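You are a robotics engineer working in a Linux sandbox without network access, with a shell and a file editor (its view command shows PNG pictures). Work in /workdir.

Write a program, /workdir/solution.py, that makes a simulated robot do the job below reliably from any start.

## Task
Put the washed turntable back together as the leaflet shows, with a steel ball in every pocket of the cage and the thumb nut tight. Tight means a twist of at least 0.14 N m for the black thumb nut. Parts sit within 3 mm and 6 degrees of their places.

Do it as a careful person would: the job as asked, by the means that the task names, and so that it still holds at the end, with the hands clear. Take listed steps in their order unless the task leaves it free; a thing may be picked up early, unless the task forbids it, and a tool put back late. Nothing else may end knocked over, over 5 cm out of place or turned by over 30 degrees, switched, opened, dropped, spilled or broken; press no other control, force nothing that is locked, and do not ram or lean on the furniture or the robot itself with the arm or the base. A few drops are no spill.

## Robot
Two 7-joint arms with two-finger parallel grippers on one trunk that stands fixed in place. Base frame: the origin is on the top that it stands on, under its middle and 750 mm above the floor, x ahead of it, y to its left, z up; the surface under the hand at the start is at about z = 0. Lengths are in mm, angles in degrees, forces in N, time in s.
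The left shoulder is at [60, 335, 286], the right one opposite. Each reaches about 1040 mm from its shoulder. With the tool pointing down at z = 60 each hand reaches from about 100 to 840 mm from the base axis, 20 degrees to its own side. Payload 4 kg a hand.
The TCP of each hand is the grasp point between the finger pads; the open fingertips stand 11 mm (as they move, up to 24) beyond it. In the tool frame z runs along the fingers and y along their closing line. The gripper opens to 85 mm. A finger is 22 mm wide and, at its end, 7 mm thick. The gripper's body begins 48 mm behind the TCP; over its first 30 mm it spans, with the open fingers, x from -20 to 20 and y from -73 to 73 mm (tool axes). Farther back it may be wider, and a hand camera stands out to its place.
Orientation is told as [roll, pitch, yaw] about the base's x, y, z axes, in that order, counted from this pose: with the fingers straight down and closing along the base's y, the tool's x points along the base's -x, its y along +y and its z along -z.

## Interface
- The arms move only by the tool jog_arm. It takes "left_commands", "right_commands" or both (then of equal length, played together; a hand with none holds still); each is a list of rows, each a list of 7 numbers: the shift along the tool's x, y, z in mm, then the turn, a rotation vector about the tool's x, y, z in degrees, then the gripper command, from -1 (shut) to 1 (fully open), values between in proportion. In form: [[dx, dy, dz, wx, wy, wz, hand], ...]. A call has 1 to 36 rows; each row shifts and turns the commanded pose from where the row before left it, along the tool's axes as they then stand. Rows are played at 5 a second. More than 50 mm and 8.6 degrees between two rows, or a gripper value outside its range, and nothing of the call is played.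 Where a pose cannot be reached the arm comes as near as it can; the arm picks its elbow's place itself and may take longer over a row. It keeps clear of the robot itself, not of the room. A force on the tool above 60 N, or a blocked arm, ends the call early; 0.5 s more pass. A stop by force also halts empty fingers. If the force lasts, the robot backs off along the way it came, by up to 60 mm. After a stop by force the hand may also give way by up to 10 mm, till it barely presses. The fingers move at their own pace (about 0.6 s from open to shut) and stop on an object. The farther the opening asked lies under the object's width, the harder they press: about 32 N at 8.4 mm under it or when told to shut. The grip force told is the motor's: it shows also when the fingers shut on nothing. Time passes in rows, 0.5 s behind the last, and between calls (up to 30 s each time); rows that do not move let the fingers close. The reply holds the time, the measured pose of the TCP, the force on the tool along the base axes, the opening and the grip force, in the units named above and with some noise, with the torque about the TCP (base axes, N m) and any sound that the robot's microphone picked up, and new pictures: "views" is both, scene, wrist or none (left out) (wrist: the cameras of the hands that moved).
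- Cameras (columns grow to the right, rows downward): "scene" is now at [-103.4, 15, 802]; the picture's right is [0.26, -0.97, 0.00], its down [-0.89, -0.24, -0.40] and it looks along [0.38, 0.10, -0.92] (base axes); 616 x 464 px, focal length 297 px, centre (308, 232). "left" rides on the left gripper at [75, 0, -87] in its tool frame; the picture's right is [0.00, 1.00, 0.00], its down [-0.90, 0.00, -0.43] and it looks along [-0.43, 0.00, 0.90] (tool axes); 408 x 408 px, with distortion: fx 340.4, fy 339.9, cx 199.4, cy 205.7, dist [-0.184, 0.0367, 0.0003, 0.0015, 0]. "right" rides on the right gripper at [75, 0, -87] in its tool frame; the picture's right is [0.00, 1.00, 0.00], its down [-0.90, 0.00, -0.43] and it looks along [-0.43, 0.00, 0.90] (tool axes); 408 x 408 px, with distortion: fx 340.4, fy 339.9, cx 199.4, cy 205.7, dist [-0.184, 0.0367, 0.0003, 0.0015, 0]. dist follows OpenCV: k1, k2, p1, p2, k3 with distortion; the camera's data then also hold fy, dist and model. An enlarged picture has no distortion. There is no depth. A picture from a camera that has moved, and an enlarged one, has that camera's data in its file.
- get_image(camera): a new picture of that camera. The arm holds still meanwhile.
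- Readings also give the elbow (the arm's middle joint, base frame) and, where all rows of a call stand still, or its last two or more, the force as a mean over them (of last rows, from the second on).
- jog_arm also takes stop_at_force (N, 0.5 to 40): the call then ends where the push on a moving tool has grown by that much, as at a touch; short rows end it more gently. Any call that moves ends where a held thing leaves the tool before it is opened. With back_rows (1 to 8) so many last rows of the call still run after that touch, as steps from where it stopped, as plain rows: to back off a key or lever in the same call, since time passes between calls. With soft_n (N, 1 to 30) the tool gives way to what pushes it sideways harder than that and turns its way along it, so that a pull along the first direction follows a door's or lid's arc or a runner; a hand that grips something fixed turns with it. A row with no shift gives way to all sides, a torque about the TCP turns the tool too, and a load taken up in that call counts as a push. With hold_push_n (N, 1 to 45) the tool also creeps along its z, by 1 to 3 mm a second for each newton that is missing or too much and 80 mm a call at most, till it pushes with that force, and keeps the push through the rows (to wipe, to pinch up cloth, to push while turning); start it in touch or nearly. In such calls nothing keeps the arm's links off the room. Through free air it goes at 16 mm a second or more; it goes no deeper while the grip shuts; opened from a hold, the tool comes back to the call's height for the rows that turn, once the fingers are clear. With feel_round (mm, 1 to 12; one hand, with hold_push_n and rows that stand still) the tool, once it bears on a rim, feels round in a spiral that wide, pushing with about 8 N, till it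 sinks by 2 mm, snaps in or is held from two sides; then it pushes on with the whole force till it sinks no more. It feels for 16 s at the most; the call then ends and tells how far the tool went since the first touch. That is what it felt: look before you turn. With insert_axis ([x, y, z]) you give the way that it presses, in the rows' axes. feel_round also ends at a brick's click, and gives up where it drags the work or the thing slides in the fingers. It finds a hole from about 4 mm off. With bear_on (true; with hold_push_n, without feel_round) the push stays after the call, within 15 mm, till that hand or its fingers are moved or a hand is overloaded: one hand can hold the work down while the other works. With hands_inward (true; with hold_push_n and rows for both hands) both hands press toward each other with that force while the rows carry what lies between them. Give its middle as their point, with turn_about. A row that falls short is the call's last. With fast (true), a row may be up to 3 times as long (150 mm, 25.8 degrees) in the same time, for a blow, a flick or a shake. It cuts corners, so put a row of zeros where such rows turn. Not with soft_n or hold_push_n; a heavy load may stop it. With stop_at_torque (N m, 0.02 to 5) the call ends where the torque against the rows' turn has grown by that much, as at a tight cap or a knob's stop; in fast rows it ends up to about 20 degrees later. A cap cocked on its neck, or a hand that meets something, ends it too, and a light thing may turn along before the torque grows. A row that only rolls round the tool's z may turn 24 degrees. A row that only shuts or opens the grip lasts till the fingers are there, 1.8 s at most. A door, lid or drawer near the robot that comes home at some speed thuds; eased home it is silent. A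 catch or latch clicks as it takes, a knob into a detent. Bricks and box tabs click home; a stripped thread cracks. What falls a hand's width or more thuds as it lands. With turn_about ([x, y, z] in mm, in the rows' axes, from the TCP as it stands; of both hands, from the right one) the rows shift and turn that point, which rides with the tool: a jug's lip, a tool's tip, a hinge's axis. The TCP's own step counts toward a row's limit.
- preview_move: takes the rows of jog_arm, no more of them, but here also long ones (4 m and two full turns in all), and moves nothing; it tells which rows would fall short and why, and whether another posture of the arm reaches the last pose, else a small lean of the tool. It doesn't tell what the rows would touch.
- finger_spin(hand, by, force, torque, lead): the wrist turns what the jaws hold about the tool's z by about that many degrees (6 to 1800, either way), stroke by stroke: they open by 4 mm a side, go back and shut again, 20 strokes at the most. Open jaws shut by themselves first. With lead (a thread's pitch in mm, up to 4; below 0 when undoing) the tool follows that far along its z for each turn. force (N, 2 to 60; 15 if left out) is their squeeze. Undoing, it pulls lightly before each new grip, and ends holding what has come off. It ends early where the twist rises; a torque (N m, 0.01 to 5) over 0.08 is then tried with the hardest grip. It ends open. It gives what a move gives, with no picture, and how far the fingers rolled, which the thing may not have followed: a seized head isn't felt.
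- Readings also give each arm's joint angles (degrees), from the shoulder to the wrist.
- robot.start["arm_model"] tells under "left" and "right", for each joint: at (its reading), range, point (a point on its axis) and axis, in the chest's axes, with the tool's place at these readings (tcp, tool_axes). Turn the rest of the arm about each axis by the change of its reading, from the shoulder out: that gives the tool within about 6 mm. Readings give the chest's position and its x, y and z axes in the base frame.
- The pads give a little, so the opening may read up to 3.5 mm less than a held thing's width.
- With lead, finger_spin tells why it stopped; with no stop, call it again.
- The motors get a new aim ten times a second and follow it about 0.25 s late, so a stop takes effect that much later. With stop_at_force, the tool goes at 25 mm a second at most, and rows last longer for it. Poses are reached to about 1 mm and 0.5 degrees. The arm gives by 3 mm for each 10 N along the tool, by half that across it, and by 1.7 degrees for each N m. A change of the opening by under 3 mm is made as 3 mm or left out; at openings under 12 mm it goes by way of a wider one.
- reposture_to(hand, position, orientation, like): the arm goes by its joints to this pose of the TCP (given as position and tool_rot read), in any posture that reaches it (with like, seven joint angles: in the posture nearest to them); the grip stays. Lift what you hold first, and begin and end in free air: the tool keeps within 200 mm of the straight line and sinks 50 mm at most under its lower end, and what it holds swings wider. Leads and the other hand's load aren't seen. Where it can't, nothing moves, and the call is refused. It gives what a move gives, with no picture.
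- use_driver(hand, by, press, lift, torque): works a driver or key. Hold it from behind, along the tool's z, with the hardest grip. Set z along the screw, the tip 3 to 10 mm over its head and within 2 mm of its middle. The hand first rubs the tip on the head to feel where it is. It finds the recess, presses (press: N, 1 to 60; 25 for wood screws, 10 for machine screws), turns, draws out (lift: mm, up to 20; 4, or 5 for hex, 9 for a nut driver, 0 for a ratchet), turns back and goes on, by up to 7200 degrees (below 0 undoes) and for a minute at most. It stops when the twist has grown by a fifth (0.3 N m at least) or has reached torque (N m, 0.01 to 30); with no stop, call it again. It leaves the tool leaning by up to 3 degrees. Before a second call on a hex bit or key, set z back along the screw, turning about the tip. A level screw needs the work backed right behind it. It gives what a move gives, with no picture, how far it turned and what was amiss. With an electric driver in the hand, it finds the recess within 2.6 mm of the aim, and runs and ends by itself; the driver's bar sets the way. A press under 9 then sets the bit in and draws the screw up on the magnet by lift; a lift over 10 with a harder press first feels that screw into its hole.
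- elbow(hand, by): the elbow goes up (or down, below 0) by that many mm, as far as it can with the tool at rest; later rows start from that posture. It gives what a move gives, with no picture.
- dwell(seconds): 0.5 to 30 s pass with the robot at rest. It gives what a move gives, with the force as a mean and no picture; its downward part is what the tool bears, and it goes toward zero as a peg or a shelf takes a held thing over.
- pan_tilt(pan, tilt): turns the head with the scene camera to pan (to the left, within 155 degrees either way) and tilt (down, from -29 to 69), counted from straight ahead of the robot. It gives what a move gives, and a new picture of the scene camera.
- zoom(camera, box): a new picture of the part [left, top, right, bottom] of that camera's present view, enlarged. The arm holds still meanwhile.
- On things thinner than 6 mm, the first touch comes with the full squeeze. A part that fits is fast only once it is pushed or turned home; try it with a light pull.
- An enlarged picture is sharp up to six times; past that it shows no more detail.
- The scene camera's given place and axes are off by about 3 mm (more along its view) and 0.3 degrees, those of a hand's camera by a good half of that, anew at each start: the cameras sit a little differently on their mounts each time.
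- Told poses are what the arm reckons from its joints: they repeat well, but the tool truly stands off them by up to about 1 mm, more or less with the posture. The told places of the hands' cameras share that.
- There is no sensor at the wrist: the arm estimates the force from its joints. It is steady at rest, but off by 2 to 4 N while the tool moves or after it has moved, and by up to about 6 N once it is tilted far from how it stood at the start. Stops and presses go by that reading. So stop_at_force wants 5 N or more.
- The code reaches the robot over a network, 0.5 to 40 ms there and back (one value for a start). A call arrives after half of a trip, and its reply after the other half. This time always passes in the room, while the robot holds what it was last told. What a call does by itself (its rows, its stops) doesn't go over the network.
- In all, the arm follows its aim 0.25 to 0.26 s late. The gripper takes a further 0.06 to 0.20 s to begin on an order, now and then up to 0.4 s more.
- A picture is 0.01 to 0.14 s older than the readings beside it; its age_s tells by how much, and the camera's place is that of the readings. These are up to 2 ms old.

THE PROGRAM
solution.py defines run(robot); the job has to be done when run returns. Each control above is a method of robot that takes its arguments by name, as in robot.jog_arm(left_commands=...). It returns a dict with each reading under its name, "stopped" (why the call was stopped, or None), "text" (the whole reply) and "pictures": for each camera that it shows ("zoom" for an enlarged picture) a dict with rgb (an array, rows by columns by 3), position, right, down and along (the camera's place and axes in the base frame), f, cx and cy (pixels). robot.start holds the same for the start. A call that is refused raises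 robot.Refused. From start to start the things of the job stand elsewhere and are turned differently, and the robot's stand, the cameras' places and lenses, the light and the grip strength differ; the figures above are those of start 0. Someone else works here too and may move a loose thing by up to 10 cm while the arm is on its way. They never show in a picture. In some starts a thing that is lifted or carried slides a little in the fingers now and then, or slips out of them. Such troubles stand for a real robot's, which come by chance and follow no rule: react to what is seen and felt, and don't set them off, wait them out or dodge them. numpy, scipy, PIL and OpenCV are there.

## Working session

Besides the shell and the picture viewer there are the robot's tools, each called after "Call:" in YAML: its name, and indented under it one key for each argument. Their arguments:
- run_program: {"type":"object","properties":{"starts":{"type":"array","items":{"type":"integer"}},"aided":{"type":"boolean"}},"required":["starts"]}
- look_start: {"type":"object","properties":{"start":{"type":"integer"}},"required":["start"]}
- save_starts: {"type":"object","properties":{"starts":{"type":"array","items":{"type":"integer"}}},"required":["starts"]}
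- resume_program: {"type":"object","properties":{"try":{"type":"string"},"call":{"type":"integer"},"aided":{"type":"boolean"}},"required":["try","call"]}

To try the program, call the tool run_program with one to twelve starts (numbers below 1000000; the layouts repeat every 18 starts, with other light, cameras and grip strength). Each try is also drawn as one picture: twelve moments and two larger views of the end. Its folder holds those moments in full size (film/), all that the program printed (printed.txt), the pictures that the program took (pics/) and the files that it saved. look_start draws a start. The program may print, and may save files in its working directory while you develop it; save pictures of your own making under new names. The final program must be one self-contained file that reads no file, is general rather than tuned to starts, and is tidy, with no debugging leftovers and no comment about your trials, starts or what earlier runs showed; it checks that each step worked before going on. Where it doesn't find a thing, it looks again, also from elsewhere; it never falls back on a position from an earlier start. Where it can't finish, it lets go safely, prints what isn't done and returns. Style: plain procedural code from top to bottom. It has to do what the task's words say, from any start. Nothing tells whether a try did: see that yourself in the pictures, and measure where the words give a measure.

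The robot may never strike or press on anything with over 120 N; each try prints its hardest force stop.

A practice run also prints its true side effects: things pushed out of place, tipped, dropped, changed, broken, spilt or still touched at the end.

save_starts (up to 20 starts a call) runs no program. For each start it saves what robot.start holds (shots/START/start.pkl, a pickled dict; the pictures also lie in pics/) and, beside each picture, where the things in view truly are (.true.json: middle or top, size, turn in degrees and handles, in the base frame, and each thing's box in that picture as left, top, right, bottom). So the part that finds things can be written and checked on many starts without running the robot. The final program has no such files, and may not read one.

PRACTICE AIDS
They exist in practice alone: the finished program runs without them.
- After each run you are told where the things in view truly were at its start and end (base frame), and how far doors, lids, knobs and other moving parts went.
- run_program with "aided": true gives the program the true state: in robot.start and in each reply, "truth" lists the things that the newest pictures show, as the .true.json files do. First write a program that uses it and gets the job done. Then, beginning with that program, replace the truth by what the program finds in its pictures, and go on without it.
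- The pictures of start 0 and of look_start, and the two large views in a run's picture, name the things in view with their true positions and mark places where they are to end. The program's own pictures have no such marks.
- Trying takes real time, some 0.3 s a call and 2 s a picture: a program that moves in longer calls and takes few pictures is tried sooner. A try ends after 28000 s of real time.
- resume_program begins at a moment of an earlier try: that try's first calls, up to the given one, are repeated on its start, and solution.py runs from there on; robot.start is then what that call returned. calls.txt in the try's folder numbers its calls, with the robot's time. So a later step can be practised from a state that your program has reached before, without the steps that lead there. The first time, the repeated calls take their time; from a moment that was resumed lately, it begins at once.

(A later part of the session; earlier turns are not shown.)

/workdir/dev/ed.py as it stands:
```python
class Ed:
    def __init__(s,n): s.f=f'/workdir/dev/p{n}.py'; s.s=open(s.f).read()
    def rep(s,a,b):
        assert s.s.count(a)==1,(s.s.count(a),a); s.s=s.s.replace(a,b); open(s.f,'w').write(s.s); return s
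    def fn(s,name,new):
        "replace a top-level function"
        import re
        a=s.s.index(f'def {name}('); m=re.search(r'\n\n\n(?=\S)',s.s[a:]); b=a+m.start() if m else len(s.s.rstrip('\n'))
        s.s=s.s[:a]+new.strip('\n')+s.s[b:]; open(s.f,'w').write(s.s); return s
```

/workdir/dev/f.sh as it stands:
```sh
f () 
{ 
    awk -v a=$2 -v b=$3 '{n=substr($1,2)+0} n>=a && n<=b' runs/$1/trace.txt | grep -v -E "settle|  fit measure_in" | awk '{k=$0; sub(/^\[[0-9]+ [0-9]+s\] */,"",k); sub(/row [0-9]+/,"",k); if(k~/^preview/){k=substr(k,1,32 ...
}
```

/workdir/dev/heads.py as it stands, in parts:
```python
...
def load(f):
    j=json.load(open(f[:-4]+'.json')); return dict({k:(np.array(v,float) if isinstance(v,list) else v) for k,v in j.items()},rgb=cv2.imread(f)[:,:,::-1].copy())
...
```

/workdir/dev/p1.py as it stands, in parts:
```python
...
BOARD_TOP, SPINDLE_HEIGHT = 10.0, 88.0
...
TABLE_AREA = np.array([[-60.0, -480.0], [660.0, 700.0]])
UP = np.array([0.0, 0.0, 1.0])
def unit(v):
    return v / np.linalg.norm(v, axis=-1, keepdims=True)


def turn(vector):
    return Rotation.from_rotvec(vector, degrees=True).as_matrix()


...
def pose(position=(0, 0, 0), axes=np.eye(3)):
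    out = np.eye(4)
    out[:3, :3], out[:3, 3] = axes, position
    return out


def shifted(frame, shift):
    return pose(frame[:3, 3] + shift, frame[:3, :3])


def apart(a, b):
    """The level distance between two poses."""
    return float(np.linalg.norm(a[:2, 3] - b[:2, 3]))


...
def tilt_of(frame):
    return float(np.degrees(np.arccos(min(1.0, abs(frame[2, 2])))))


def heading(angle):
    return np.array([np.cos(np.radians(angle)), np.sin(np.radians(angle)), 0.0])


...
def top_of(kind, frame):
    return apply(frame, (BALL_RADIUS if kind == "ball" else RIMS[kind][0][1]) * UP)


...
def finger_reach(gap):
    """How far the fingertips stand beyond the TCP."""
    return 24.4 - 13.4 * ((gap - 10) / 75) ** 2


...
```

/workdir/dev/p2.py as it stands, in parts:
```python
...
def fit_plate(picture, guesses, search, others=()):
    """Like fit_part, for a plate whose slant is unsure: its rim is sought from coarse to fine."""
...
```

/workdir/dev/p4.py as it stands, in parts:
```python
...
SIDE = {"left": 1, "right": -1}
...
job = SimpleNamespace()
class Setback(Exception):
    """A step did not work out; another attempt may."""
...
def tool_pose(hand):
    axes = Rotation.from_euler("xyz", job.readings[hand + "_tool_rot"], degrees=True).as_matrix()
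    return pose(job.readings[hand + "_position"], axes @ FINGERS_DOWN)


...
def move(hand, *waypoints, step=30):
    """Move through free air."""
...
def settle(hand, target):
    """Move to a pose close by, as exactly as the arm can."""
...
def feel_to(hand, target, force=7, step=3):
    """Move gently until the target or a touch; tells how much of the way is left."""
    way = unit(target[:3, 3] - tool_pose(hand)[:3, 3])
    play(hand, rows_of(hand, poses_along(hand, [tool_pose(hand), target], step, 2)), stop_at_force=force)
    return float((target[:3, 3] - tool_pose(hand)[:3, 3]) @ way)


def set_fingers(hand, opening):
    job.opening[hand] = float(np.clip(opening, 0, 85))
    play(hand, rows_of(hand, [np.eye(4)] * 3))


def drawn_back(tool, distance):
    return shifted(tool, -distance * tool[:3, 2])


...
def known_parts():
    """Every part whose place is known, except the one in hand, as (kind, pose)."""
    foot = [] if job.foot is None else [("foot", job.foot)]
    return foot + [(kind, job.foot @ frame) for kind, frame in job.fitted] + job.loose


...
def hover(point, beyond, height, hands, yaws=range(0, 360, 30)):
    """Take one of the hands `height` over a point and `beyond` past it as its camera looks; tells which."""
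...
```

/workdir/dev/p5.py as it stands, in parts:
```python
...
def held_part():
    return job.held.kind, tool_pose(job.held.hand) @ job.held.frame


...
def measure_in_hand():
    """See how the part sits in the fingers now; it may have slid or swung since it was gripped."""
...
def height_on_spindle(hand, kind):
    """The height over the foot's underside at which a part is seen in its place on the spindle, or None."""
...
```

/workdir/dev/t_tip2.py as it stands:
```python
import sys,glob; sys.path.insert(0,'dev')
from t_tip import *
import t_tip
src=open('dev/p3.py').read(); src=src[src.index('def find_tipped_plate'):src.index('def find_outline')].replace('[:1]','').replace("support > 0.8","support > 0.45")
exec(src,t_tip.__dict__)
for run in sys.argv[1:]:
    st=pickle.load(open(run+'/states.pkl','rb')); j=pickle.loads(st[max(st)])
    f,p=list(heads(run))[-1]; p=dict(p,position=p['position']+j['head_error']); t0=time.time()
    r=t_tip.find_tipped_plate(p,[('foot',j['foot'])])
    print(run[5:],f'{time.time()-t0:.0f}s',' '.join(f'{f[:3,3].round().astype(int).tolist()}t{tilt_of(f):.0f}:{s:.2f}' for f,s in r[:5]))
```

```bash
cd /workdir && for s in 1 2 4 6 9 10 13 15; do echo "== $s"; grep -E "DROPPED|survey|right_plate|choose SETBACK|pick_plate SETBACK the plate|fell short|STOP stopped|LEANT|fit_plate.*s0.[0-7]|fit pick_plate" runs/028_start$s/trace.txt | sed -n '2,$p' | sed -E 's/CHECKPOINT.*//; s/foot \[[^]]*\] //; s/ +/ /g' | awk '{k=$0; sub(/^\[[0-9]+ [0-9]+s\] */,"",k); if(k!=p) print; p=k}' | cut -c1-95 | head -15; done; python3 - <<'E'
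import cv2,numpy as np
ims=[]
for s in (2,6,9,15):
    f=cv2.imread(f'/workdir/runs/028_start{s}/film.png'); ims.append(cv2.resize(f[700:900,170:440],None,fx=1.3,fy=1.3,interpolation=cv2.INTER_CUBIC))
cv2.imwrite('/workdir/tmp/m.png',np.hstack(ims))
E
```

```text
== 1
[174 209s] fit pick_plate plate [441.8 499.4 9.5] t0.4 s0.99 moved [-2.7 -1. -0.5]
[184 228s] DROPPED at [437.6 491.5 55.7] from foot 357
[200 241s] survey plate[423.1 478. 29.6] t42.5 
[205 258s] jog_arm STOP stopped in row 18 (left hand): FORCE []
[206 263s] right_plate ok
[218 267s] survey plate[424.2 477.3 29.7] t42.9 
[263 317s] choose SETBACK no hand can get there
[282 339s] survey plate[426. 475.6 30.3] t43.1 
[288 365s] right_plate ok
[300 369s] survey plate[428.9 465.7 10. ] t0.0 
[312 390s] fit pick_plate plate [426.1 464.8 9.3] t0.4 s1.00 moved [-2.8 -1. -0.7]
[323 413s] DROPPED at [375.5 227.9 124.6] from foot 86
[342 426s] survey plate[387.7 203.9 27.3] t34.7 
== 2
[133 140s] survey plate[367.1 406.6 10. ] t0.0 nut[153.3 -41.7 13. ] t13.4 collar[ 283.8 -181.1
[214 239s] fit pick_plate plate [368.7 407. 9.9] t0.3 s0.99 moved [ 1.6 0.4 -0.1]
[221 254s] DROPPED at [362.6 394.2 22.5] from foot 229
[244 274s] survey plate[373.8 414.3 10. ] t0.0 
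[256 293s] fit pick_plate plate [375.7 414.5 10.1] t0.3 s0.99 moved [1.9 0.1 0.1]
[266 314s] DROPPED at [386.3 244.5 127.1] from foot 78
[288 326s] survey plate[316.3 312.3 10. ] t0.0 
[299 344s] fit pick_plate plate [312.7 308.3 10.1] t0.0 s0.34 moved [-3.6 -4. 0.1]
[299 344s] pick_plate SETBACK the plate is not where it was
[317 354s] survey plate[316.3 312.3 10. ] t0.0 
[328 373s] fit pick_plate plate [309.6 312. 9.8] t0.0 s0.31 moved [-6.7 -0.3 -0.2]
[328 373s] pick_plate SETBACK the plate is not where it was
[343 382s] survey plate[316.2 312.4 10. ] t0.0 
[352 400s] fit pick_plate plate [309.2 310.5 10.1] t0.0 s0.35 moved [-7. -1.9 0.1]
[352 400s] pick_plate SETBACK the plate is not where it was
== 4
[190 213s] survey plate[367.1 457.2 10. ] t0.0 nut[ 183.8 -153.1 3.7] t17.4 
[238 277s] fit pick_plate plate [369.6 455.6 8.7] t0.2 s0.99 moved [ 2.4 -1.6 -1.3]
[249 296s] DROPPED at [367.5 417.7 110.9] from foot 280
[268 313s] survey plate[343. 365.2 10. ] t0.0 
[280 332s] fit pick_plate plate [344.7 362.9 8.9] t0.2 s0.99 moved [ 1.7 -2.3 -1.1]
[290 354s] DROPPED at [347.7 239.7 125.3] from foot 101
[306 365s] survey plate[329.8 212.5 30.7] t36.6 
[348 411s] choose SETBACK no hand can get there
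[370 439s] survey plate[331.3 212.9 29. ] t36.5 
[412 490s] choose SETBACK no hand can get there
[434 519s] survey plate[332.7 213.8 30. ] t36.6 
[478 573s] choose SETBACK no hand can get there
[500 600s] survey plate[334.3 215.5 29.6] t36.6 
== 6
[183 227s] fit pick_plate plate [398.7 517.3 10. ] t0.3 s0.99 moved [-3.2 -1.2 -0. ]
[193 244s] DROPPED at [393.6 503.5 25.6] from foot 361
[197 248s] jog_arm STOP stopped in row 9 (right hand): FORCE []
[213 267s] survey plate[409.8 562.8 9.4] t9.9 
[238 324s] DROPPED at [359. 183.8 128.3] from foot 40
[257 352s] survey 
[298 404s] choose SETBACK no hand can get there
== 9
[173 205s] fit pick_plate plate [415.2 417.8 9.5] t0.1 s0.99 moved [ 0.4 -1.5 -0.5]
[184 226s] DROPPED at [399.5 351.2 117.6] from foot 211
[203 243s] survey plate[360.2 282.2 10. ] t0.0 
[213 265s] fit pick_plate plate [360.2 280.6 9.6] t0.1 s0.99 moved [ 0. -1.6 -0.4]
[227 289s] DROPPED at [357.3 245.4 120. ] from foot 100
[231 293s] move SETBACK the right arm fell short of its aim
[231 293s] put_back SETBACK the right arm fell short of its aim
[246 308s] survey plate[234.8 181.5 22.6] t24.7 
[291 330s] choose SETBACK no hand can get there
[301 332s] survey plate[234.7 181.4 22.8] t24.7 
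[348 354s] choose SETBACK no hand can get there
[358 356s] survey plate[234.8 181.4 22.7] t24.7 
[407 379s] choose SETBACK no hand can get there
[417 382s] survey plate[234.9 181.5 22.6] t24.7 
[464 405s] choose SETBACK no hand can get there
== 10
[182 220s] fit pick_plate plate [385.5 456. 9.8] t0.3 s0.99 moved [-1.7 -0.4 -0.2]
[195 241s] DROPPED at [376.9 427. 117.9] from foot 349
[217 259s] survey plate[339.3 347.2 10. ] t0.0 
[231 280s] fit pick_plate plate [337.1 347. 9.7] t0.2 s0.99 moved [-2.2 -0.3 -0.3]
[244 309s] DROPPED at [312.1 194.4 122.4] from foot 108
[248 314s] move SETBACK the right arm fell short of its aim
[248 314s] put_back SETBACK the right arm fell short of its aim
[264 321s] survey plate[303.2 141.2 42.8] t43.4 
== 13
[163 191s] jog_arm STOP stopped in row 6 (left hand): FORCE []
[181 216s] fit pick_plate plate [412.3 509.2 9.1] t0.3 s0.99 moved [ 0.2 -0.9 -0.9]
[192 236s] DROPPED at [408.1 487.4 111.5] from foot 347
[208 249s] survey plate[400.5 481.1 31. ] t43.0 
[213 266s] jog_arm STOP stopped in row 19 (left hand): FORCE []
[214 271s] right_plate ok
[226 275s] survey plate[400.1 481.4 31.2] t42.9 
[278 328s] choose SETBACK no hand can get there
[297 349s] survey plate[402.1 482.3 30.3] t42.7 
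[302 365s] jog_arm STOP stopped in row 18 (left hand): FORCE []
[303 370s] right_plate ok
[315 374s] survey plate[402.1 482.2 30.4] t42.7 
[367 427s] choose SETBACK no hand can get there
[386 449s] survey plate[402.1 481.8 31.5] t43.2 
[391 467s] jog_arm STOP stopped in row 18 (left hand): FORCE []
== 15
[99 119s] jog_arm STOP stopped in row 26 (right hand): FORCE []
[133 152s] jog_arm STOP stopped in row 15 (right hand): FORCE []
[163 181s] jog_arm STOP stopped in row 6 (right hand): FORCE []
[185 217s] fit pick_plate plate [391. 403.9 9.6] t0.2 s0.99 moved [-0.4 -1.4 -0.4]
[194 234s] DROPPED at [387.1 396.1 56.5] from foot 350
[198 237s] jog_arm STOP stopped in row 17 (right hand): FORCE []
[217 255s] survey plate[410.2 445.8 10. ] t0.0 
[229 274s] fit pick_plate plate [409. 442.4 9.4] t0.2 s0.99 moved [-1.2 -3.4 -0.6]
[239 297s] DROPPED at [348.2 61.7 123.2] from foot 14
[261 310s] survey 
[303 360s] choose SETBACK no hand can get there
```

View /workdir/tmp/m.png

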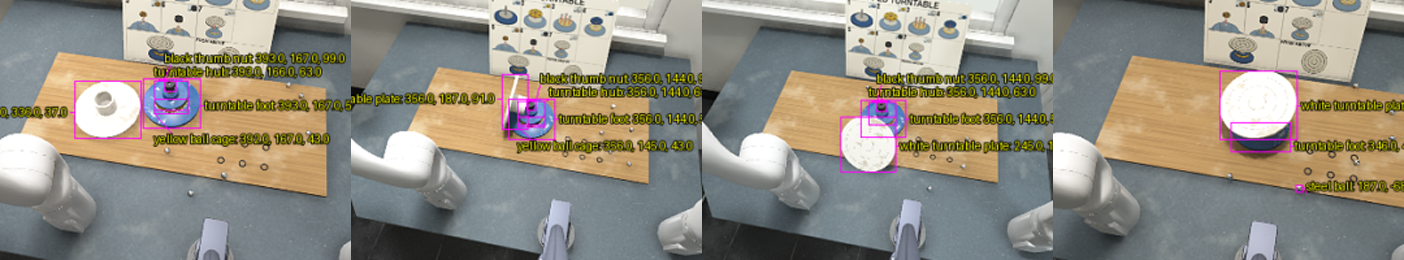

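```bash
cd /workdir && . dev/f.sh; n=$(grep -m1 -E "above|60 N|blocked" runs/028_start2/trace.txt | sed 's/\[\([0-9]*\).*/\1/'); echo $n; f 028_start2 $((n-8)) $((n+1)) 220; echo; n=$(grep -m1 "does not sit" runs/028_start4/printed.txt >/dev/null; grep -m1 "put_back" runs/028_start4/trace.txt | sed 's/\[\([0-9]*\).*/\1/'); awk -v a=$((n-28)) -v b=$n '{n=substr($1,2)+0} n>=a && n<=b' runs/028_start4/trace.txt | grep -v -E "settle|preview" | cut -c1-170; grep -h -A1 "measure_in_hand nut" runs/028_start*/trace.txt | grep "fit measure_in_hand nut" | awk '{print $(NF-5),$(NF-4)}' | tr '\n' ' '
```

```text
58
[51 64s] look_closely cage [170.1 229.5   5.4] t8.3 moved [ 0.9  1.4 -0.8]
[52 64s] choose right [165.6 229.7  36.5] [-0.3 -8.2  0.   0. ]
[57 73s] feel_to left -1.0 err [ 0.2 -0.6 -1. ] right [165.8, 229.1, 35.5] [-0.4, -8.6, 0.2] F[-0.7, 0.5, -0.4] T[0.0, -0.01, 0.16] gap 34.8/0.1 J[71, 54, -24, 79, 36, 54, 72]
[58 73s]     jog_arm STOP stops so far: 1, the hardest at 60 N stopped in row 1 (right hand): the force on the tool passed its limit at 60 N (the readings are from after the stop); the commanded pose is now the measured 
[58 74s]   closed 21.9 26.3 [-0.9, -0.1, -1.2]

[154 173s] choose left [ 183.5 -147.9   34. ] [ -1.7 -15.8   0.   -0.3]
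[159 182s] feel_to left -0.8 err [ 0.4  0.8 -0.8] left [183.9, -147.1, 33.2] [-1.3, -15.7, 0.1] F[0.7, 0.5, 1.8] T[0.0, 0.21, 0.21] gap 42.1/0.1 J[-81, -46, -154, 101, -6
[160 183s]   closed 28.9 34.7 [0.2, 0.3, 2.7]
[162 184s]   fit measure_in_hand nut [ 192.7 -147.    27.3] t39.3 s0.93 moved [-0.9  0.2  1.2]
[162 184s] measure_in_hand nut [-2.3  0.1 25.8] axis [23.  -0.9] gap 28.9
[162 184s] pick CHECKPOINT 162 pick('nut',)
[163 184s] choose left [361.6 149.3 136.6] [-15.9  17.5   0.   40. ]
[166 191s]   fit measure_in_hand nut [355.3 142.9 111.9] t0.6 s0.85 moved [-0.3 -0.1 -0.8]
[166 191s] measure_in_hand nut [-2.3  0.2 26.6] axis [22.7 -0.2] gap 28.9
[167 191s]   fit fit_foot foot [355.1 143.9  10. ] t0.0 s0.98 moved [-0.3  0.  -0. ]
[172 196s] feel_to left 1.0 err [-0.6  0.2  1. ] left [361.1, 149.4, 118.1] [-0.4, 23.7, 40.1] F[-3.4, -3.8, 3.8] T[0.21, -0.73, 0.28] gap 28.9/34.6 J[-150, -33, -152, 11
[173 196s]   fit measure_in_hand nut [354.8 144.1  92.7] t0.2 s0.74 moved [ 0.3  0.2 -0.1]
[173 196s]   fit measure_in_hand nut [358.5 147.2  90.1] t18.1 s0.76 moved [ 1.3  1.1 -3.6]
[173 196s]   fit fit_slant nut [354.9 144.1  91.8] t2.0 s0.79 moved [-2.6 10.3 -5.8]
[173 196s]   fit fit_slant nut [357.5 147.9  89.8] t17.1 s0.79 moved [-0.4 14.  -4.5]
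[173 196s] measure_in_hand nut [-8.   1.4 27.4] axis [36.5 -6.2] gap 28.9
[176 202s] feel_to left 0.8 err [0.4 0.  0.8] left [184.1, -147.2, 34.3] [-1.2, -15.4, 0.2] F[-0.5, -0.3, 3.3] T[0.03, -0.05, 0.2] gap 28.9/33.9 J[-78, -48, -148, 100, -1
[178 205s] put_back ok
t0.9 s0.92 s0.89 moved t0.7 s0.89 s0.90 moved s0.87 moved t1.2 s0.82 t0.8 s0.94 s0.94 moved t1.0 s0.92 t1.1 s0.88 t0.4 s0.82 t1.3 s0.79 t1.0 s0.89 s0.84 moved t1.0 s0.83 t39.3 s0.93 t0.6 s0.85 s0.74 moved s0.76 moved t36.5 s0.90 t0.8 s0.78 t0.8 s0.78 s0.81 moved s0.94 moved s0.83 moved t1.0 s0.84 t34.1 s0.89 t0.7 s0.83 t0.4 s0.84 
```

```bash
cd /workdir && cat > /tmp/e.py <<'E'
import sys; sys.path.insert(0,'dev')
from ed import Ed
e=Ed(4)
e.rep('"cage": (22, 10.5, 3.2)','"cage": (22, 10.5, 2.3)')
e.rep('previews < 40','previews < 90')
e=Ed(5)
e.rep('''    set_fingers(hand, width - 9)
''','''    touched = job.readings["stopped"]  # closing fingers reach farther, so they must not bear on anything
    settle(hand, drawn_back(tool_pose(hand), 2.5) if touched else grasp)
    set_fingers(hand, width - 9)
''')
e.rep('''key=lambda fit: fit[1])
    if support > 0.65''','''key=lambda fit: fit[1] - apart(fit[0], expected) / 150)
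    if support > 0.65''')
e.rep('''    if kind == "nut":  # it takes in so little of the spindle that its height alone proves nothing
        measure_in_hand()
        if apart(held_part()[1], job.foot) > 2.2 or tilt_of(held_part()[1]) > 6:
            raise Setback("the nut does not sit on the spindle")
''','''    if kind == "nut" and height_on_spindle(hand, kind) is None:  # it sinks too little for that to prove much
        raise Setback("the nut does not sit on the spindle")
''')
e.fn('right_plate','''
def right_plate(frame):
    """Push the raised side of a tipped plate square to its face, so that it rocks back onto its socket."""
    face = frame[:3, 2]
    spot = top_of("plate", frame) + 68 * unit(UP - face[2] * face) + finger_reach(15) * UP
    hand = hover(spot + 30 * face, 0, 60, SIDE)
    set_fingers(hand, 15)
    above, axes = tool_pose(hand), tool_pose(hand)[:3, :3]
    feel_to(hand, pose(spot + 30 * face, axes))
    feel_to(hand, pose(spot - 38 * face, axes), force=14)
    move(hand, shifted(tool_pose(hand), 70 * UP), above)
''')
e.rep('np.linspace(tool[:3, 3], wrist, 16)','np.linspace(drawn_back(tool, 70)[:3, 3], wrist, 13)')
e=Ed(3)
e.fn('find_tipped_plate','''
def find_tipped_plate(picture, foot, others):
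    """Like find_parts, for a plate that has tipped, leans on something or sits askew on the foot."""
    starts = [((x, y, BOARD_TOP), (12, 24, 35), 125)
              for x, y in product(*(np.arange(low + 120, high, 240) for low, high in TABLE_AREA.T))]
    found = []
    for place, tilts, search in starts + [(foot[:3, 3] + 45 * UP, (4, 14, 28), 60)]:
        guesses = [pose(place + tilt / 2 * UP, turn(tilt * heading(azimuth)))
                   for tilt, azimuth in product(tilts, range(0, 360, 15))]
        frame, support = fit_plate(picture, guesses, search, others)
        edge_on = frame[:3, 2] @ unit(picture["position"] - frame[:3, 3]) < 0.2
        if support > 0.8 and not edge_on and -20 < frame[2, 3] < 120 and tilt_of(frame) < 50:
            found.append((frame, support))
    return sorted(found, key=lambda f: -f[1])[:1]
''')
Ed(4).rep('find_tipped_plate(picture, known_parts())','find_tipped_plate(picture, job.foot, known_parts())')
E
python3 /tmp/e.py; python3 dev/build.py final; sed -i "s/find_tipped_plate(p,\[/find_tipped_plate(p,j['foot'],[/" dev/t_tip2.py; python3 dev/t_tip2.py runs/028_start15 runs/028_start6 runs/028_start2 runs/028_start9; grep -h "survey" runs/028_start1/trace.txt runs/028_start13/trace.txt | grep -o "plate\[.*t[0-9.]*" | cut -c1-40 | tr '\n' ';'; python3 - <<'E'
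import pickle,numpy as np
np.set_printoptions(precision=2,suppress=True)
for s in (1,13):
    st=pickle.load(open(f'/workdir/runs/028_start{s}/states.pkl','rb'))
    for n in st:
        j=pickle.loads(st[n]); p=dict(j['loose']).get('plate')
        if p is not None and p[2,2]<.8: print(s,n,p[:3,3],p[:3,2], 'board',j['board'][:3,3]); break
E
```

```text
built 1553 lines; long: []
028_start15 11s [346, 48, 66]t11:0.99 [662, -288, 21]t32:0.67 [372, 57, 26]t12:0.65 [654, 370, 28]t38:0.65 [355, 21, 25]t28:0.55
028_start6 10s [652, -194, 27]t32:0.70 [353, 118, 69]t31:0.59 [323, 157, 16]t24:0.50 [126, 505, 32]t38:0.46
028_start2 12s [316, 318, 6]t4:0.74 [658, -195, 28]t32:0.65 [118, 489, 23]t39:0.57 [351, 121, 61]t15:0.54 [358, 151, 9]t14:0.50
028_start9 10s [235, 181, 23]t25:0.98 [651, -192, 30]t32:0.75 [658, 456, 28]t34:0.65 [190, 167, 16]t30:0.60 [119, 493, 21]t38:0.59
plate[444.1 497.9  10. ] t0.0 hub[424.7 ;plate[423.1 478.   29.6] t42.5;plate[424.2 477.3  29.7] t42.9;plate[426.  475.6  30.3] t43.1;plate[428.9 465.7  10. ] t0.0;plate[387.7 203.9  27.3] t34.7;plate[417.7 507.1  10. ] t0.0 hub[426.8 ;plate[400.5 481.1  31. ] t43.0;plate[400.1 481.4  31.2] t42.9;plate[402.1 482.3  30.3] t42.7;plate[402.1 482.2  30.4] t42.7;plate[402.1 481.8  31.5] t43.2;plate[401.8 481.4  32. ] t43.2;plate[353.6 240.4  17.4] t11.7;plate[336.9 224.4  21.7] t18.3;plate[336.3 224.9  21.6] t18.1;1 200 [423.15 478.01  29.56] [-0.17  0.65  0.74] board [355.91 143.61   0.  ]
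13 208 [400.53 481.14  30.98] [-0.27  0.63  0.73] board [355.57 142.68   0.  ]
```

```bash
cd /workdir && python3 dev/build.py dev dev/x_plate.py
```

```text
built 1553 lines; long: []
```

Call:
run_program:
  starts: [1,4,13,15]

```text
start 1: the program ran to its end; ended at 447 s after 337 calls; force stops 0; side effects: none; picture: runs/029_start1/film.png
truly, at the start (base frame, mm): turntable foot middle [356.0, 144.0, 54.0], turned -90.0 degrees; yellow ball cage middle [243.0, 342.0, 17.0], turned 178.0 degrees; steel ball middle [289.0, -189.0, 18.0], turned 5.0 degrees; steel ball middle [483.0, -131.0, 18.0], turned 127.0 degrees; steel ball middle [432.0, -94.0, 18.0], turned -165.0 degrees; steel ball middle [324.0, -181.0, 18.0], turned -60.0 degrees; turntable hub middle [427.0, -3.0, 22.0], turned -111.0 degrees; brass collar middle [138.0, 69.0, 4.0], turned 128.0 degrees; white turntable plate middle [443.0, 501.0, 37.0], turned 12.0 degrees; black thumb nut middle [541.0, -124.0, 7.0], turned -50.0 degrees; turntable ware board middle [356.0, 144.0, 6.0], turned -90.0 degrees; turntable leaflet middle [620.0, 130.0, 133.0], turned -90.0 degrees
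truly, at the end (base frame, mm): turntable foot middle [356.0, 144.0, 54.0], turned -90.0 degrees; yellow ball cage middle [356.0, 145.0, 43.0], turned -177.0 degrees; steel ball middle [483.0, -131.0, 18.0], turned 127.0 degrees; steel ball middle [432.0, -94.0, 18.0], turned -165.0 degrees; steel ball middle [122.0, 209.0, 8.0], turned 71.0 degrees; steel ball middle [324.0, -181.0, 18.0], turned -60.0 degrees; turntable hub middle [355.0, 144.0, 63.0], turned -106.0 degrees; white turntable plate middle [354.0, 144.0, 90.0], turned 7.0 degrees
DROPPED 357 from foot, z 63
Setback: the right arm was stopped: injected loss
DROPPED 90 from foot, z 125
Setback: the right arm was stopped: injected loss
LEANT 311
The turntable is together; the nut took a twist of 0.00 N m.

start 4: the program ran to its end; ended at 518 s after 435 calls; force stops 0; side effects: tt ball0 on the floor; picture: runs/029_start4/film.png
truly, at the start (base frame, mm): turntable foot middle [356.0, 144.0, 54.0], turned -90.0 degrees; yellow ball cage middle [179.0, 287.0, 15.0], turned -68.0 degrees; steel ball middle [378.0, 295.0, 18.0], turned -155.0 degrees; steel ball middle [333.0, -156.0, 18.0], turned -38.0 degrees; steel ball middle [502.0, -161.0, 18.0], turned 68.0 degrees; steel ball middle [205.0, 35.0, 18.0], turned 13.0 degrees; steel ball middle [326.0, -57.0, 18.0], turned -70.0 degrees; steel ball middle [265.0, -196.0, 18.0], turned 110.0 degrees; turntable hub middle [442.0, -50.0, 22.0], turned 9.0 degrees; brass collar middle [200.0, -13.0, 14.0], turned -40.0 degrees; white turntable plate middle [370.0, 458.0, 37.0], turned -53.0 degrees; black thumb nut middle [190.0, -148.0, 14.0], turned -94.0 degrees; turntable leaflet middle [620.0, 130.0, 133.0], turned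 -90.0 degrees; turntable ware board middle [356.0, 144.0, 6.0], turned -90.0 degrees
truly, at the end (base frame, mm): turntable foot middle [356.0, 144.0, 54.0], turned -90.0 degrees; yellow ball cage middle [355.0, 145.0, 43.0], turned 72.0 degrees; steel ball middle [-213.0, 498.0, -742.0], turned -78.0 degrees; steel ball middle [333.0, -156.0, 18.0], turned -38.0 degrees; steel ball middle [502.0, -161.0, 18.0], turned 68.0 degrees; turntable hub middle [355.0, 144.0, 63.0], turned 16.0 degrees; brass collar middle [356.0, 144.0, 79.0], turned -20.0 degrees; white turntable plate middle [460.0, 259.0, 44.0], turned -101.0 degrees; black thumb nut middle [356.0, 144.0, 99.0], turned -59.0 degrees
Setback: the right arm was stopped: stopped in row 5 (right hand): the held thing left the tool; the commanded pose is now the measured one
DROPPED 300 from foot, z 37
Setback: the right arm was stopped: injected loss
DROPPED 35 from foot, z 121
Setback: the right arm was stopped: injected loss
Setback: the plate is not where it was
Setback: the plate is not where it was
Setback: the plate is not where it was
Setback: the plate is not where it was
Setback: the plate is not where it was
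Setback: the plate is not where it was
Stopped, as too many attempts have failed. Not done: fit the plate.

start 13: the program ran to its end; ended at 575 s after 561 calls; force stops 0; side effects: none; picture: runs/029_start13/film.png
truly, at the start (base frame, mm): turntable foot middle [356.0, 144.0, 54.0], turned -90.0 degrees; yellow ball cage middle [215.0, 387.0, 17.0], turned 34.0 degrees; steel ball middle [311.0, -185.0, 18.0], turned 72.0 degrees; steel ball middle [481.0, 51.0, 18.0], turned -166.0 degrees; steel ball middle [497.0, -144.0, 18.0], turned -62.0 degrees; turntable hub middle [423.0, -67.0, 22.0], turned 77.0 degrees; brass collar middle [267.0, 19.0, 14.0], turned -64.0 degrees; white turntable plate middle [412.0, 511.0, 37.0], turned 98.0 degrees; black thumb nut middle [178.0, -149.0, 7.0], turned 114.0 degrees; turntable ware board middle [356.0, 144.0, 6.0], turned -90.0 degrees; turntable leaflet middle [626.0, 128.0, 133.0], turned -91.0 degrees
truly, at the end (base frame, mm): turntable foot middle [356.0, 144.0, 54.0], turned -90.0 degrees; yellow ball cage middle [356.0, 144.0, 43.0], turned 64.0 degrees; steel ball middle [311.0, -185.0, 18.0], turned 72.0 degrees; steel ball middle [481.0, 51.0, 18.0], turned -166.0 degrees; steel ball middle [163.0, -82.0, 8.0], turned -79.0 degrees; steel ball middle [497.0, -144.0, 18.0], turned -62.0 degrees; steel ball middle [210.0, 230.0, 18.0], turned -60.0 degrees; turntable hub middle [356.0, 144.0, 63.0], turned 87.0 degrees; brass collar middle [356.0, 144.0, 79.0], turned -53.0 degrees; white turntable plate middle [356.0, 144.0, 89.0], turned 163.0 degrees
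DROPPED 324 from foot, z 114
Setback: the right arm was stopped: injected loss
Setback: the right hand finds no way to its aim
Setback: the right hand finds no way to its aim
DROPPED 106 from foot, z 136
Setback: the right arm was stopped: injected loss
Setback: no hand can get there
Setback: no hand can get there
The turntable is together; the nut took a twist of 0.00 N m.

start 15: the program ran to its end; ended at 477 s after 618 calls; force stops 0; side effects: none; picture: runs/029_start15/film.png
truly, at the start (base frame, mm): turntable foot middle [346.0, 49.0, 54.0], turned -90.0 degrees; yellow ball cage middle [198.0, 289.0, 17.0], turned 54.0 degrees; steel ball middle [276.0, -200.0, 18.0], turned 29.0 degrees; steel ball middle [435.0, -288.0, 18.0], turned -70.0 degrees; steel ball middle [187.0, -68.0, 18.0], turned -12.0 degrees; steel ball middle [505.0, -192.0, 18.0], turned -114.0 degrees; steel ball middle [357.0, -287.0, 18.0], turned -170.0 degrees; turntable hub middle [411.0, -111.0, 22.0], turned -90.0 degrees; brass collar middle [324.0, -170.0, 14.0], turned 177.0 degrees; white turntable plate middle [391.0, 405.0, 37.0], turned 88.0 degrees; black thumb nut middle [452.0, -238.0, 17.0], turned -95.0 degrees; turntable leaflet middle [620.0, 30.0, 133.0], turned -90.0 degrees; turntable ware board middle [346.0, 49.0, 6.0], turned -90.0 degrees
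truly, at the end (base frame, mm): turntable foot middle [346.0, 49.0, 54.0], turned -90.0 degrees; yellow ball cage middle [346.0, 49.0, 43.0], turned 89.0 degrees; steel ball middle [435.0, -288.0, 18.0], turned -70.0 degrees; steel ball middle [187.0, -68.0, 18.0], turned -12.0 degrees; steel ball middle [505.0, -192.0, 18.0], turned -114.0 degrees; steel ball middle [357.0, -287.0, 18.0], turned -170.0 degrees; turntable hub middle [346.0, 49.0, 63.0], turned -85.0 degrees; white turntable plate middle [372.0, 219.0, 37.0], turned -114.0 degrees; black thumb nut middle [346.0, 49.0, 99.0], turned -90.0 degrees
DROPPED 351 from foot, z 56
Setback: the right arm was stopped: injected loss
DROPPED 26 from foot, z 123
Setback: the right arm was stopped: injected loss
Setback: no hand can get there
Setback: the plate is not where it was
Setback: the plate is not where it was
Setback: the plate is not where it was
Setback: the plate is not where it was
Setback: the plate is not where it was
Stopped, as too many attempts have failed. Not done: fit the plate.
```

```bash
cd /workdir && for s in 1 4 13 15; do echo "== $s"; grep -E "DROPPED|survey|right_plate|choose SETBACK|no way|LOST|fell short|STOP stopped|LEANT" runs/029_start$s/trace.txt | sed -n '2,$p' | sed -E 's/CHECKPOINT.*//; s/foot \[[^]]*\] //; s/ +/ /g' | awk '{k=$0; sub(/^\[[0-9]+ [0-9]+s\] */,"",k); if(k!=p) print; p=k}' | cut -c1-115 | head -14; done; . dev/f.sh; f 029_start1 300 313 250; python3 - <<'E'
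import cv2,numpy as np
ims=[]
for s in (4,15):
    f=cv2.imread(f'/workdir/runs/029_start{s}/film.png'); ims.append(cv2.resize(f[700:900,170:440],None,fx=1.3,fy=1.3,interpolation=cv2.INTER_CUBIC))
cv2.imwrite('/workdir/tmp/m.png',np.hstack(ims))
E
```

```text
== 1
[196 239s] DROPPED at [438.1 492.2 62.7] from foot 357
[197 241s] LOST plate right [376.1, 386.6, 128.6] [82.5, -0.1, -30.1] F[-0.7, 1.4, 0.4] T[-0.36, -0.22, -0.03] gap 
[212 253s] survey plate[412.4 445. 26.1] t34.3 
[219 280s] right_plate ok
[231 284s] survey plate[408.4 437.6 10. ] t0.0 
[253 328s] DROPPED at [370. 233.4 124.7] from foot 90
[254 331s] LOST plate right [365.9, 107.9, 185.1] [84.9, 0.3, -1.8] F[0.4, 1.7, -1.0] T[0.01, -0.21, 0.19] gap 0.0/
[272 342s] survey plate[360.4 217. 29.9] t35.5 
[311 385s] LEANT ['the right forearm leant on something, up to 14 N']
== 4
[125 146s] jog_arm STOP stopped in row 5 (right hand): the held thing left the tool; the commanded pose is now the 
[125 148s] LOST collar right [225.2, 12.7, 67.4] [-0.2, -0.1, -44.0] F[-0.1, -0.7, 0.4] T[0.1, 0.06, -0.07] gap 12.
[140 156s] survey plate[367.2 457.2 10. ] t0.0 nut[ 184.7 -152.4 3.4] t13.8 collar[216.6 -5. 2.1] t20.9 
[242 288s] DROPPED at [364. 443.5 37. ] from foot 300
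[243 290s] LOST plate right [314.9, 336.7, 112.2] [78.1, 0.0, -25.0] F[0.2, -1.7, -1.3] T[0.4, -0.38, 0.08] gap 0.0
[258 301s] survey plate[351.3 420.8 10. ] t0.0 
[300 348s] DROPPED at [353.8 179.2 120.6] from foot 35
[301 350s] LOST plate right [401.3, 65.8, 185.4] [82.6, 2.0, 21.7] F[1.1, -2.1, -1.8] T[0.38, -0.02, 0.09] gap 0.0/
[319 380s] survey plate[421.8 241.6 10. ] t0.0 
[340 403s] survey plate[421.9 241.6 10. ] t0.0 
[382 448s] survey plate[430.7 245.2 -1.5] t1.5 
[403 473s] survey plate[421.9 241.6 10. ] t0.0 
== 13
[163 190s] jog_arm STOP stopped in row 6 (left hand): FORCE []
[193 242s] DROPPED at [403.8 464.7 114.4] from foot 324
[194 244s] LOST plate right [358.4, 346.3, 172.8] [86.1, -0.2, -20.9] F[-0.6, -0.3, -0.7] T[0.17, 0.22, 0.07] gap 0
[212 256s] survey plate[382.4 409.4 10. ] t0.0 
[230 269s] pick_plate SETBACK the right hand finds no way to its aim
[240 271s] survey plate[382.3 409.4 10. ] t0.0 
[258 284s] pick_plate SETBACK the right hand finds no way to its aim
[268 286s] survey plate[382.3 409.4 10. ] t0.0 
[293 327s] DROPPED at [366.3 249.9 135.7] from foot 106
[294 329s] LOST plate right [394.0, 123.7, 186.9] [89.0, 0.2, 12.1] F[0.8, 0.0, -1.2] T[0.08, 0.4, 0.25] gap 0.0/28
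[312 339s] survey plate[366.2 217.9 27.2] t34.6 
[377 386s] choose SETBACK no hand can get there
[380 390s] jog_arm STOP stopped in row 15 (right hand): FORCE []
[399 407s] survey plate[358.4 215.1 30.5] t35.2 
== 15
[201 233s] DROPPED at [386.9 396.9 56.2] from foot 351
[202 235s] LOST plate right [335.9, 287.7, 124.9] [81.2, -0.1, -25.1] F[-1.0, -1.5, 0.6] T[0.07, -0.04, -0.13] gap 
[223 250s] survey plate[367.2 374.7 31.9] t42.7 
[230 278s] right_plate ok
[245 281s] survey plate[370.4 365.1 10. ] t0.0 
[270 326s] DROPPED at [348.3 74.8 122.5] from foot 26
[271 328s] LOST plate right [364.6, -52.9, 175.7] [88.6, 0.2, 7.4] F[0.6, 0.6, 1.4] T[0.0, -0.22, 0.07] gap 0.0/32.
[292 338s] survey plate[348.6 209.1 -2. ] t1.6 
[295 344s] choose SETBACK no hand can get there
[310 351s] survey plate[341.4 206. 10. ] t0.0 
[375 377s] survey plate[341.1 207.1 10. ] t0.0 
[436 402s] survey plate[341.5 205.9 10. ] t0.0 
[501 428s] survey plate[342.2 204.9 10. ] t0.0 
[566 453s] survey plate[342.3 204.9 10. ] t0.0 
[300 365s]    preview row 17: the arm would meet the robot's body; short by 25.0 mm and 2.0 degre
   (+1 like it)
[302 365s] choose right [395.8 202.7  97.5] [49.9 37.8  0.  13.7]
[305 373s] fit_plate [362.8 218.6  25.4] t35.4 s0.99
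[306 378s] feel_to left -0.0 err [ 0.5 -0.  -0. ] right [437.2, 157.7, 119.8] [61.7, 22.3, 26.2] F[-1.7, -0.4, -1.7] T[0.21, 0.15, 0.08] gap 40.0/0.0 J[-143, -67, -151, 68, 98, -98, 23]
[309 384s] feel_to left 1.0 err [ 0.7 -0.5  0.7] right [401.4, 203.4, 92.2] [62.2, 22.5, 26.5] F[-1.3, 0.0, -1.9] T[0.06, -0.05, -0.03] gap 40.0/0.1 J[-138, -69, -153, 70, 95, -94, 24]
[310 385s]   closed 9.9 26.8 [-1.0, 0.7, -0.9]
[311 385s] LEANT ['the right forearm leant on something, up to 14 N']
[311 391s] check_grip right [400.9, 204.0, 159.1] [89.8, 0.3, 37.8] F[-1.5, -0.8, -7.0] T[0.17, 0.02, -0.19] gap 9.9/27.1 J[-146, -75, -164, 66, 87, -107, 51]
[311 391s] pick_plate CHECKPOINT 311 pick_plate()
[312 391s] choose right [366.   85.2 111. ] [88.6 15.6  0.  10. ]
```

View /workdir/tmp/m.png

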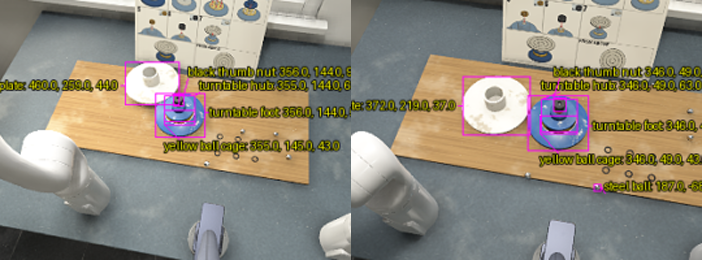

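```bash
cd /workdir && wc -l dev/p*.py && ls runs | tail -5
```

```text
  134 dev/p1.py
  264 dev/p2.py
  138 dev/p3.py
  468 dev/p4.py
  549 dev/p5.py
   89 dev/p9.py
 1642 total
028_start9
029_start1
029_start13
029_start15
029_start4
```

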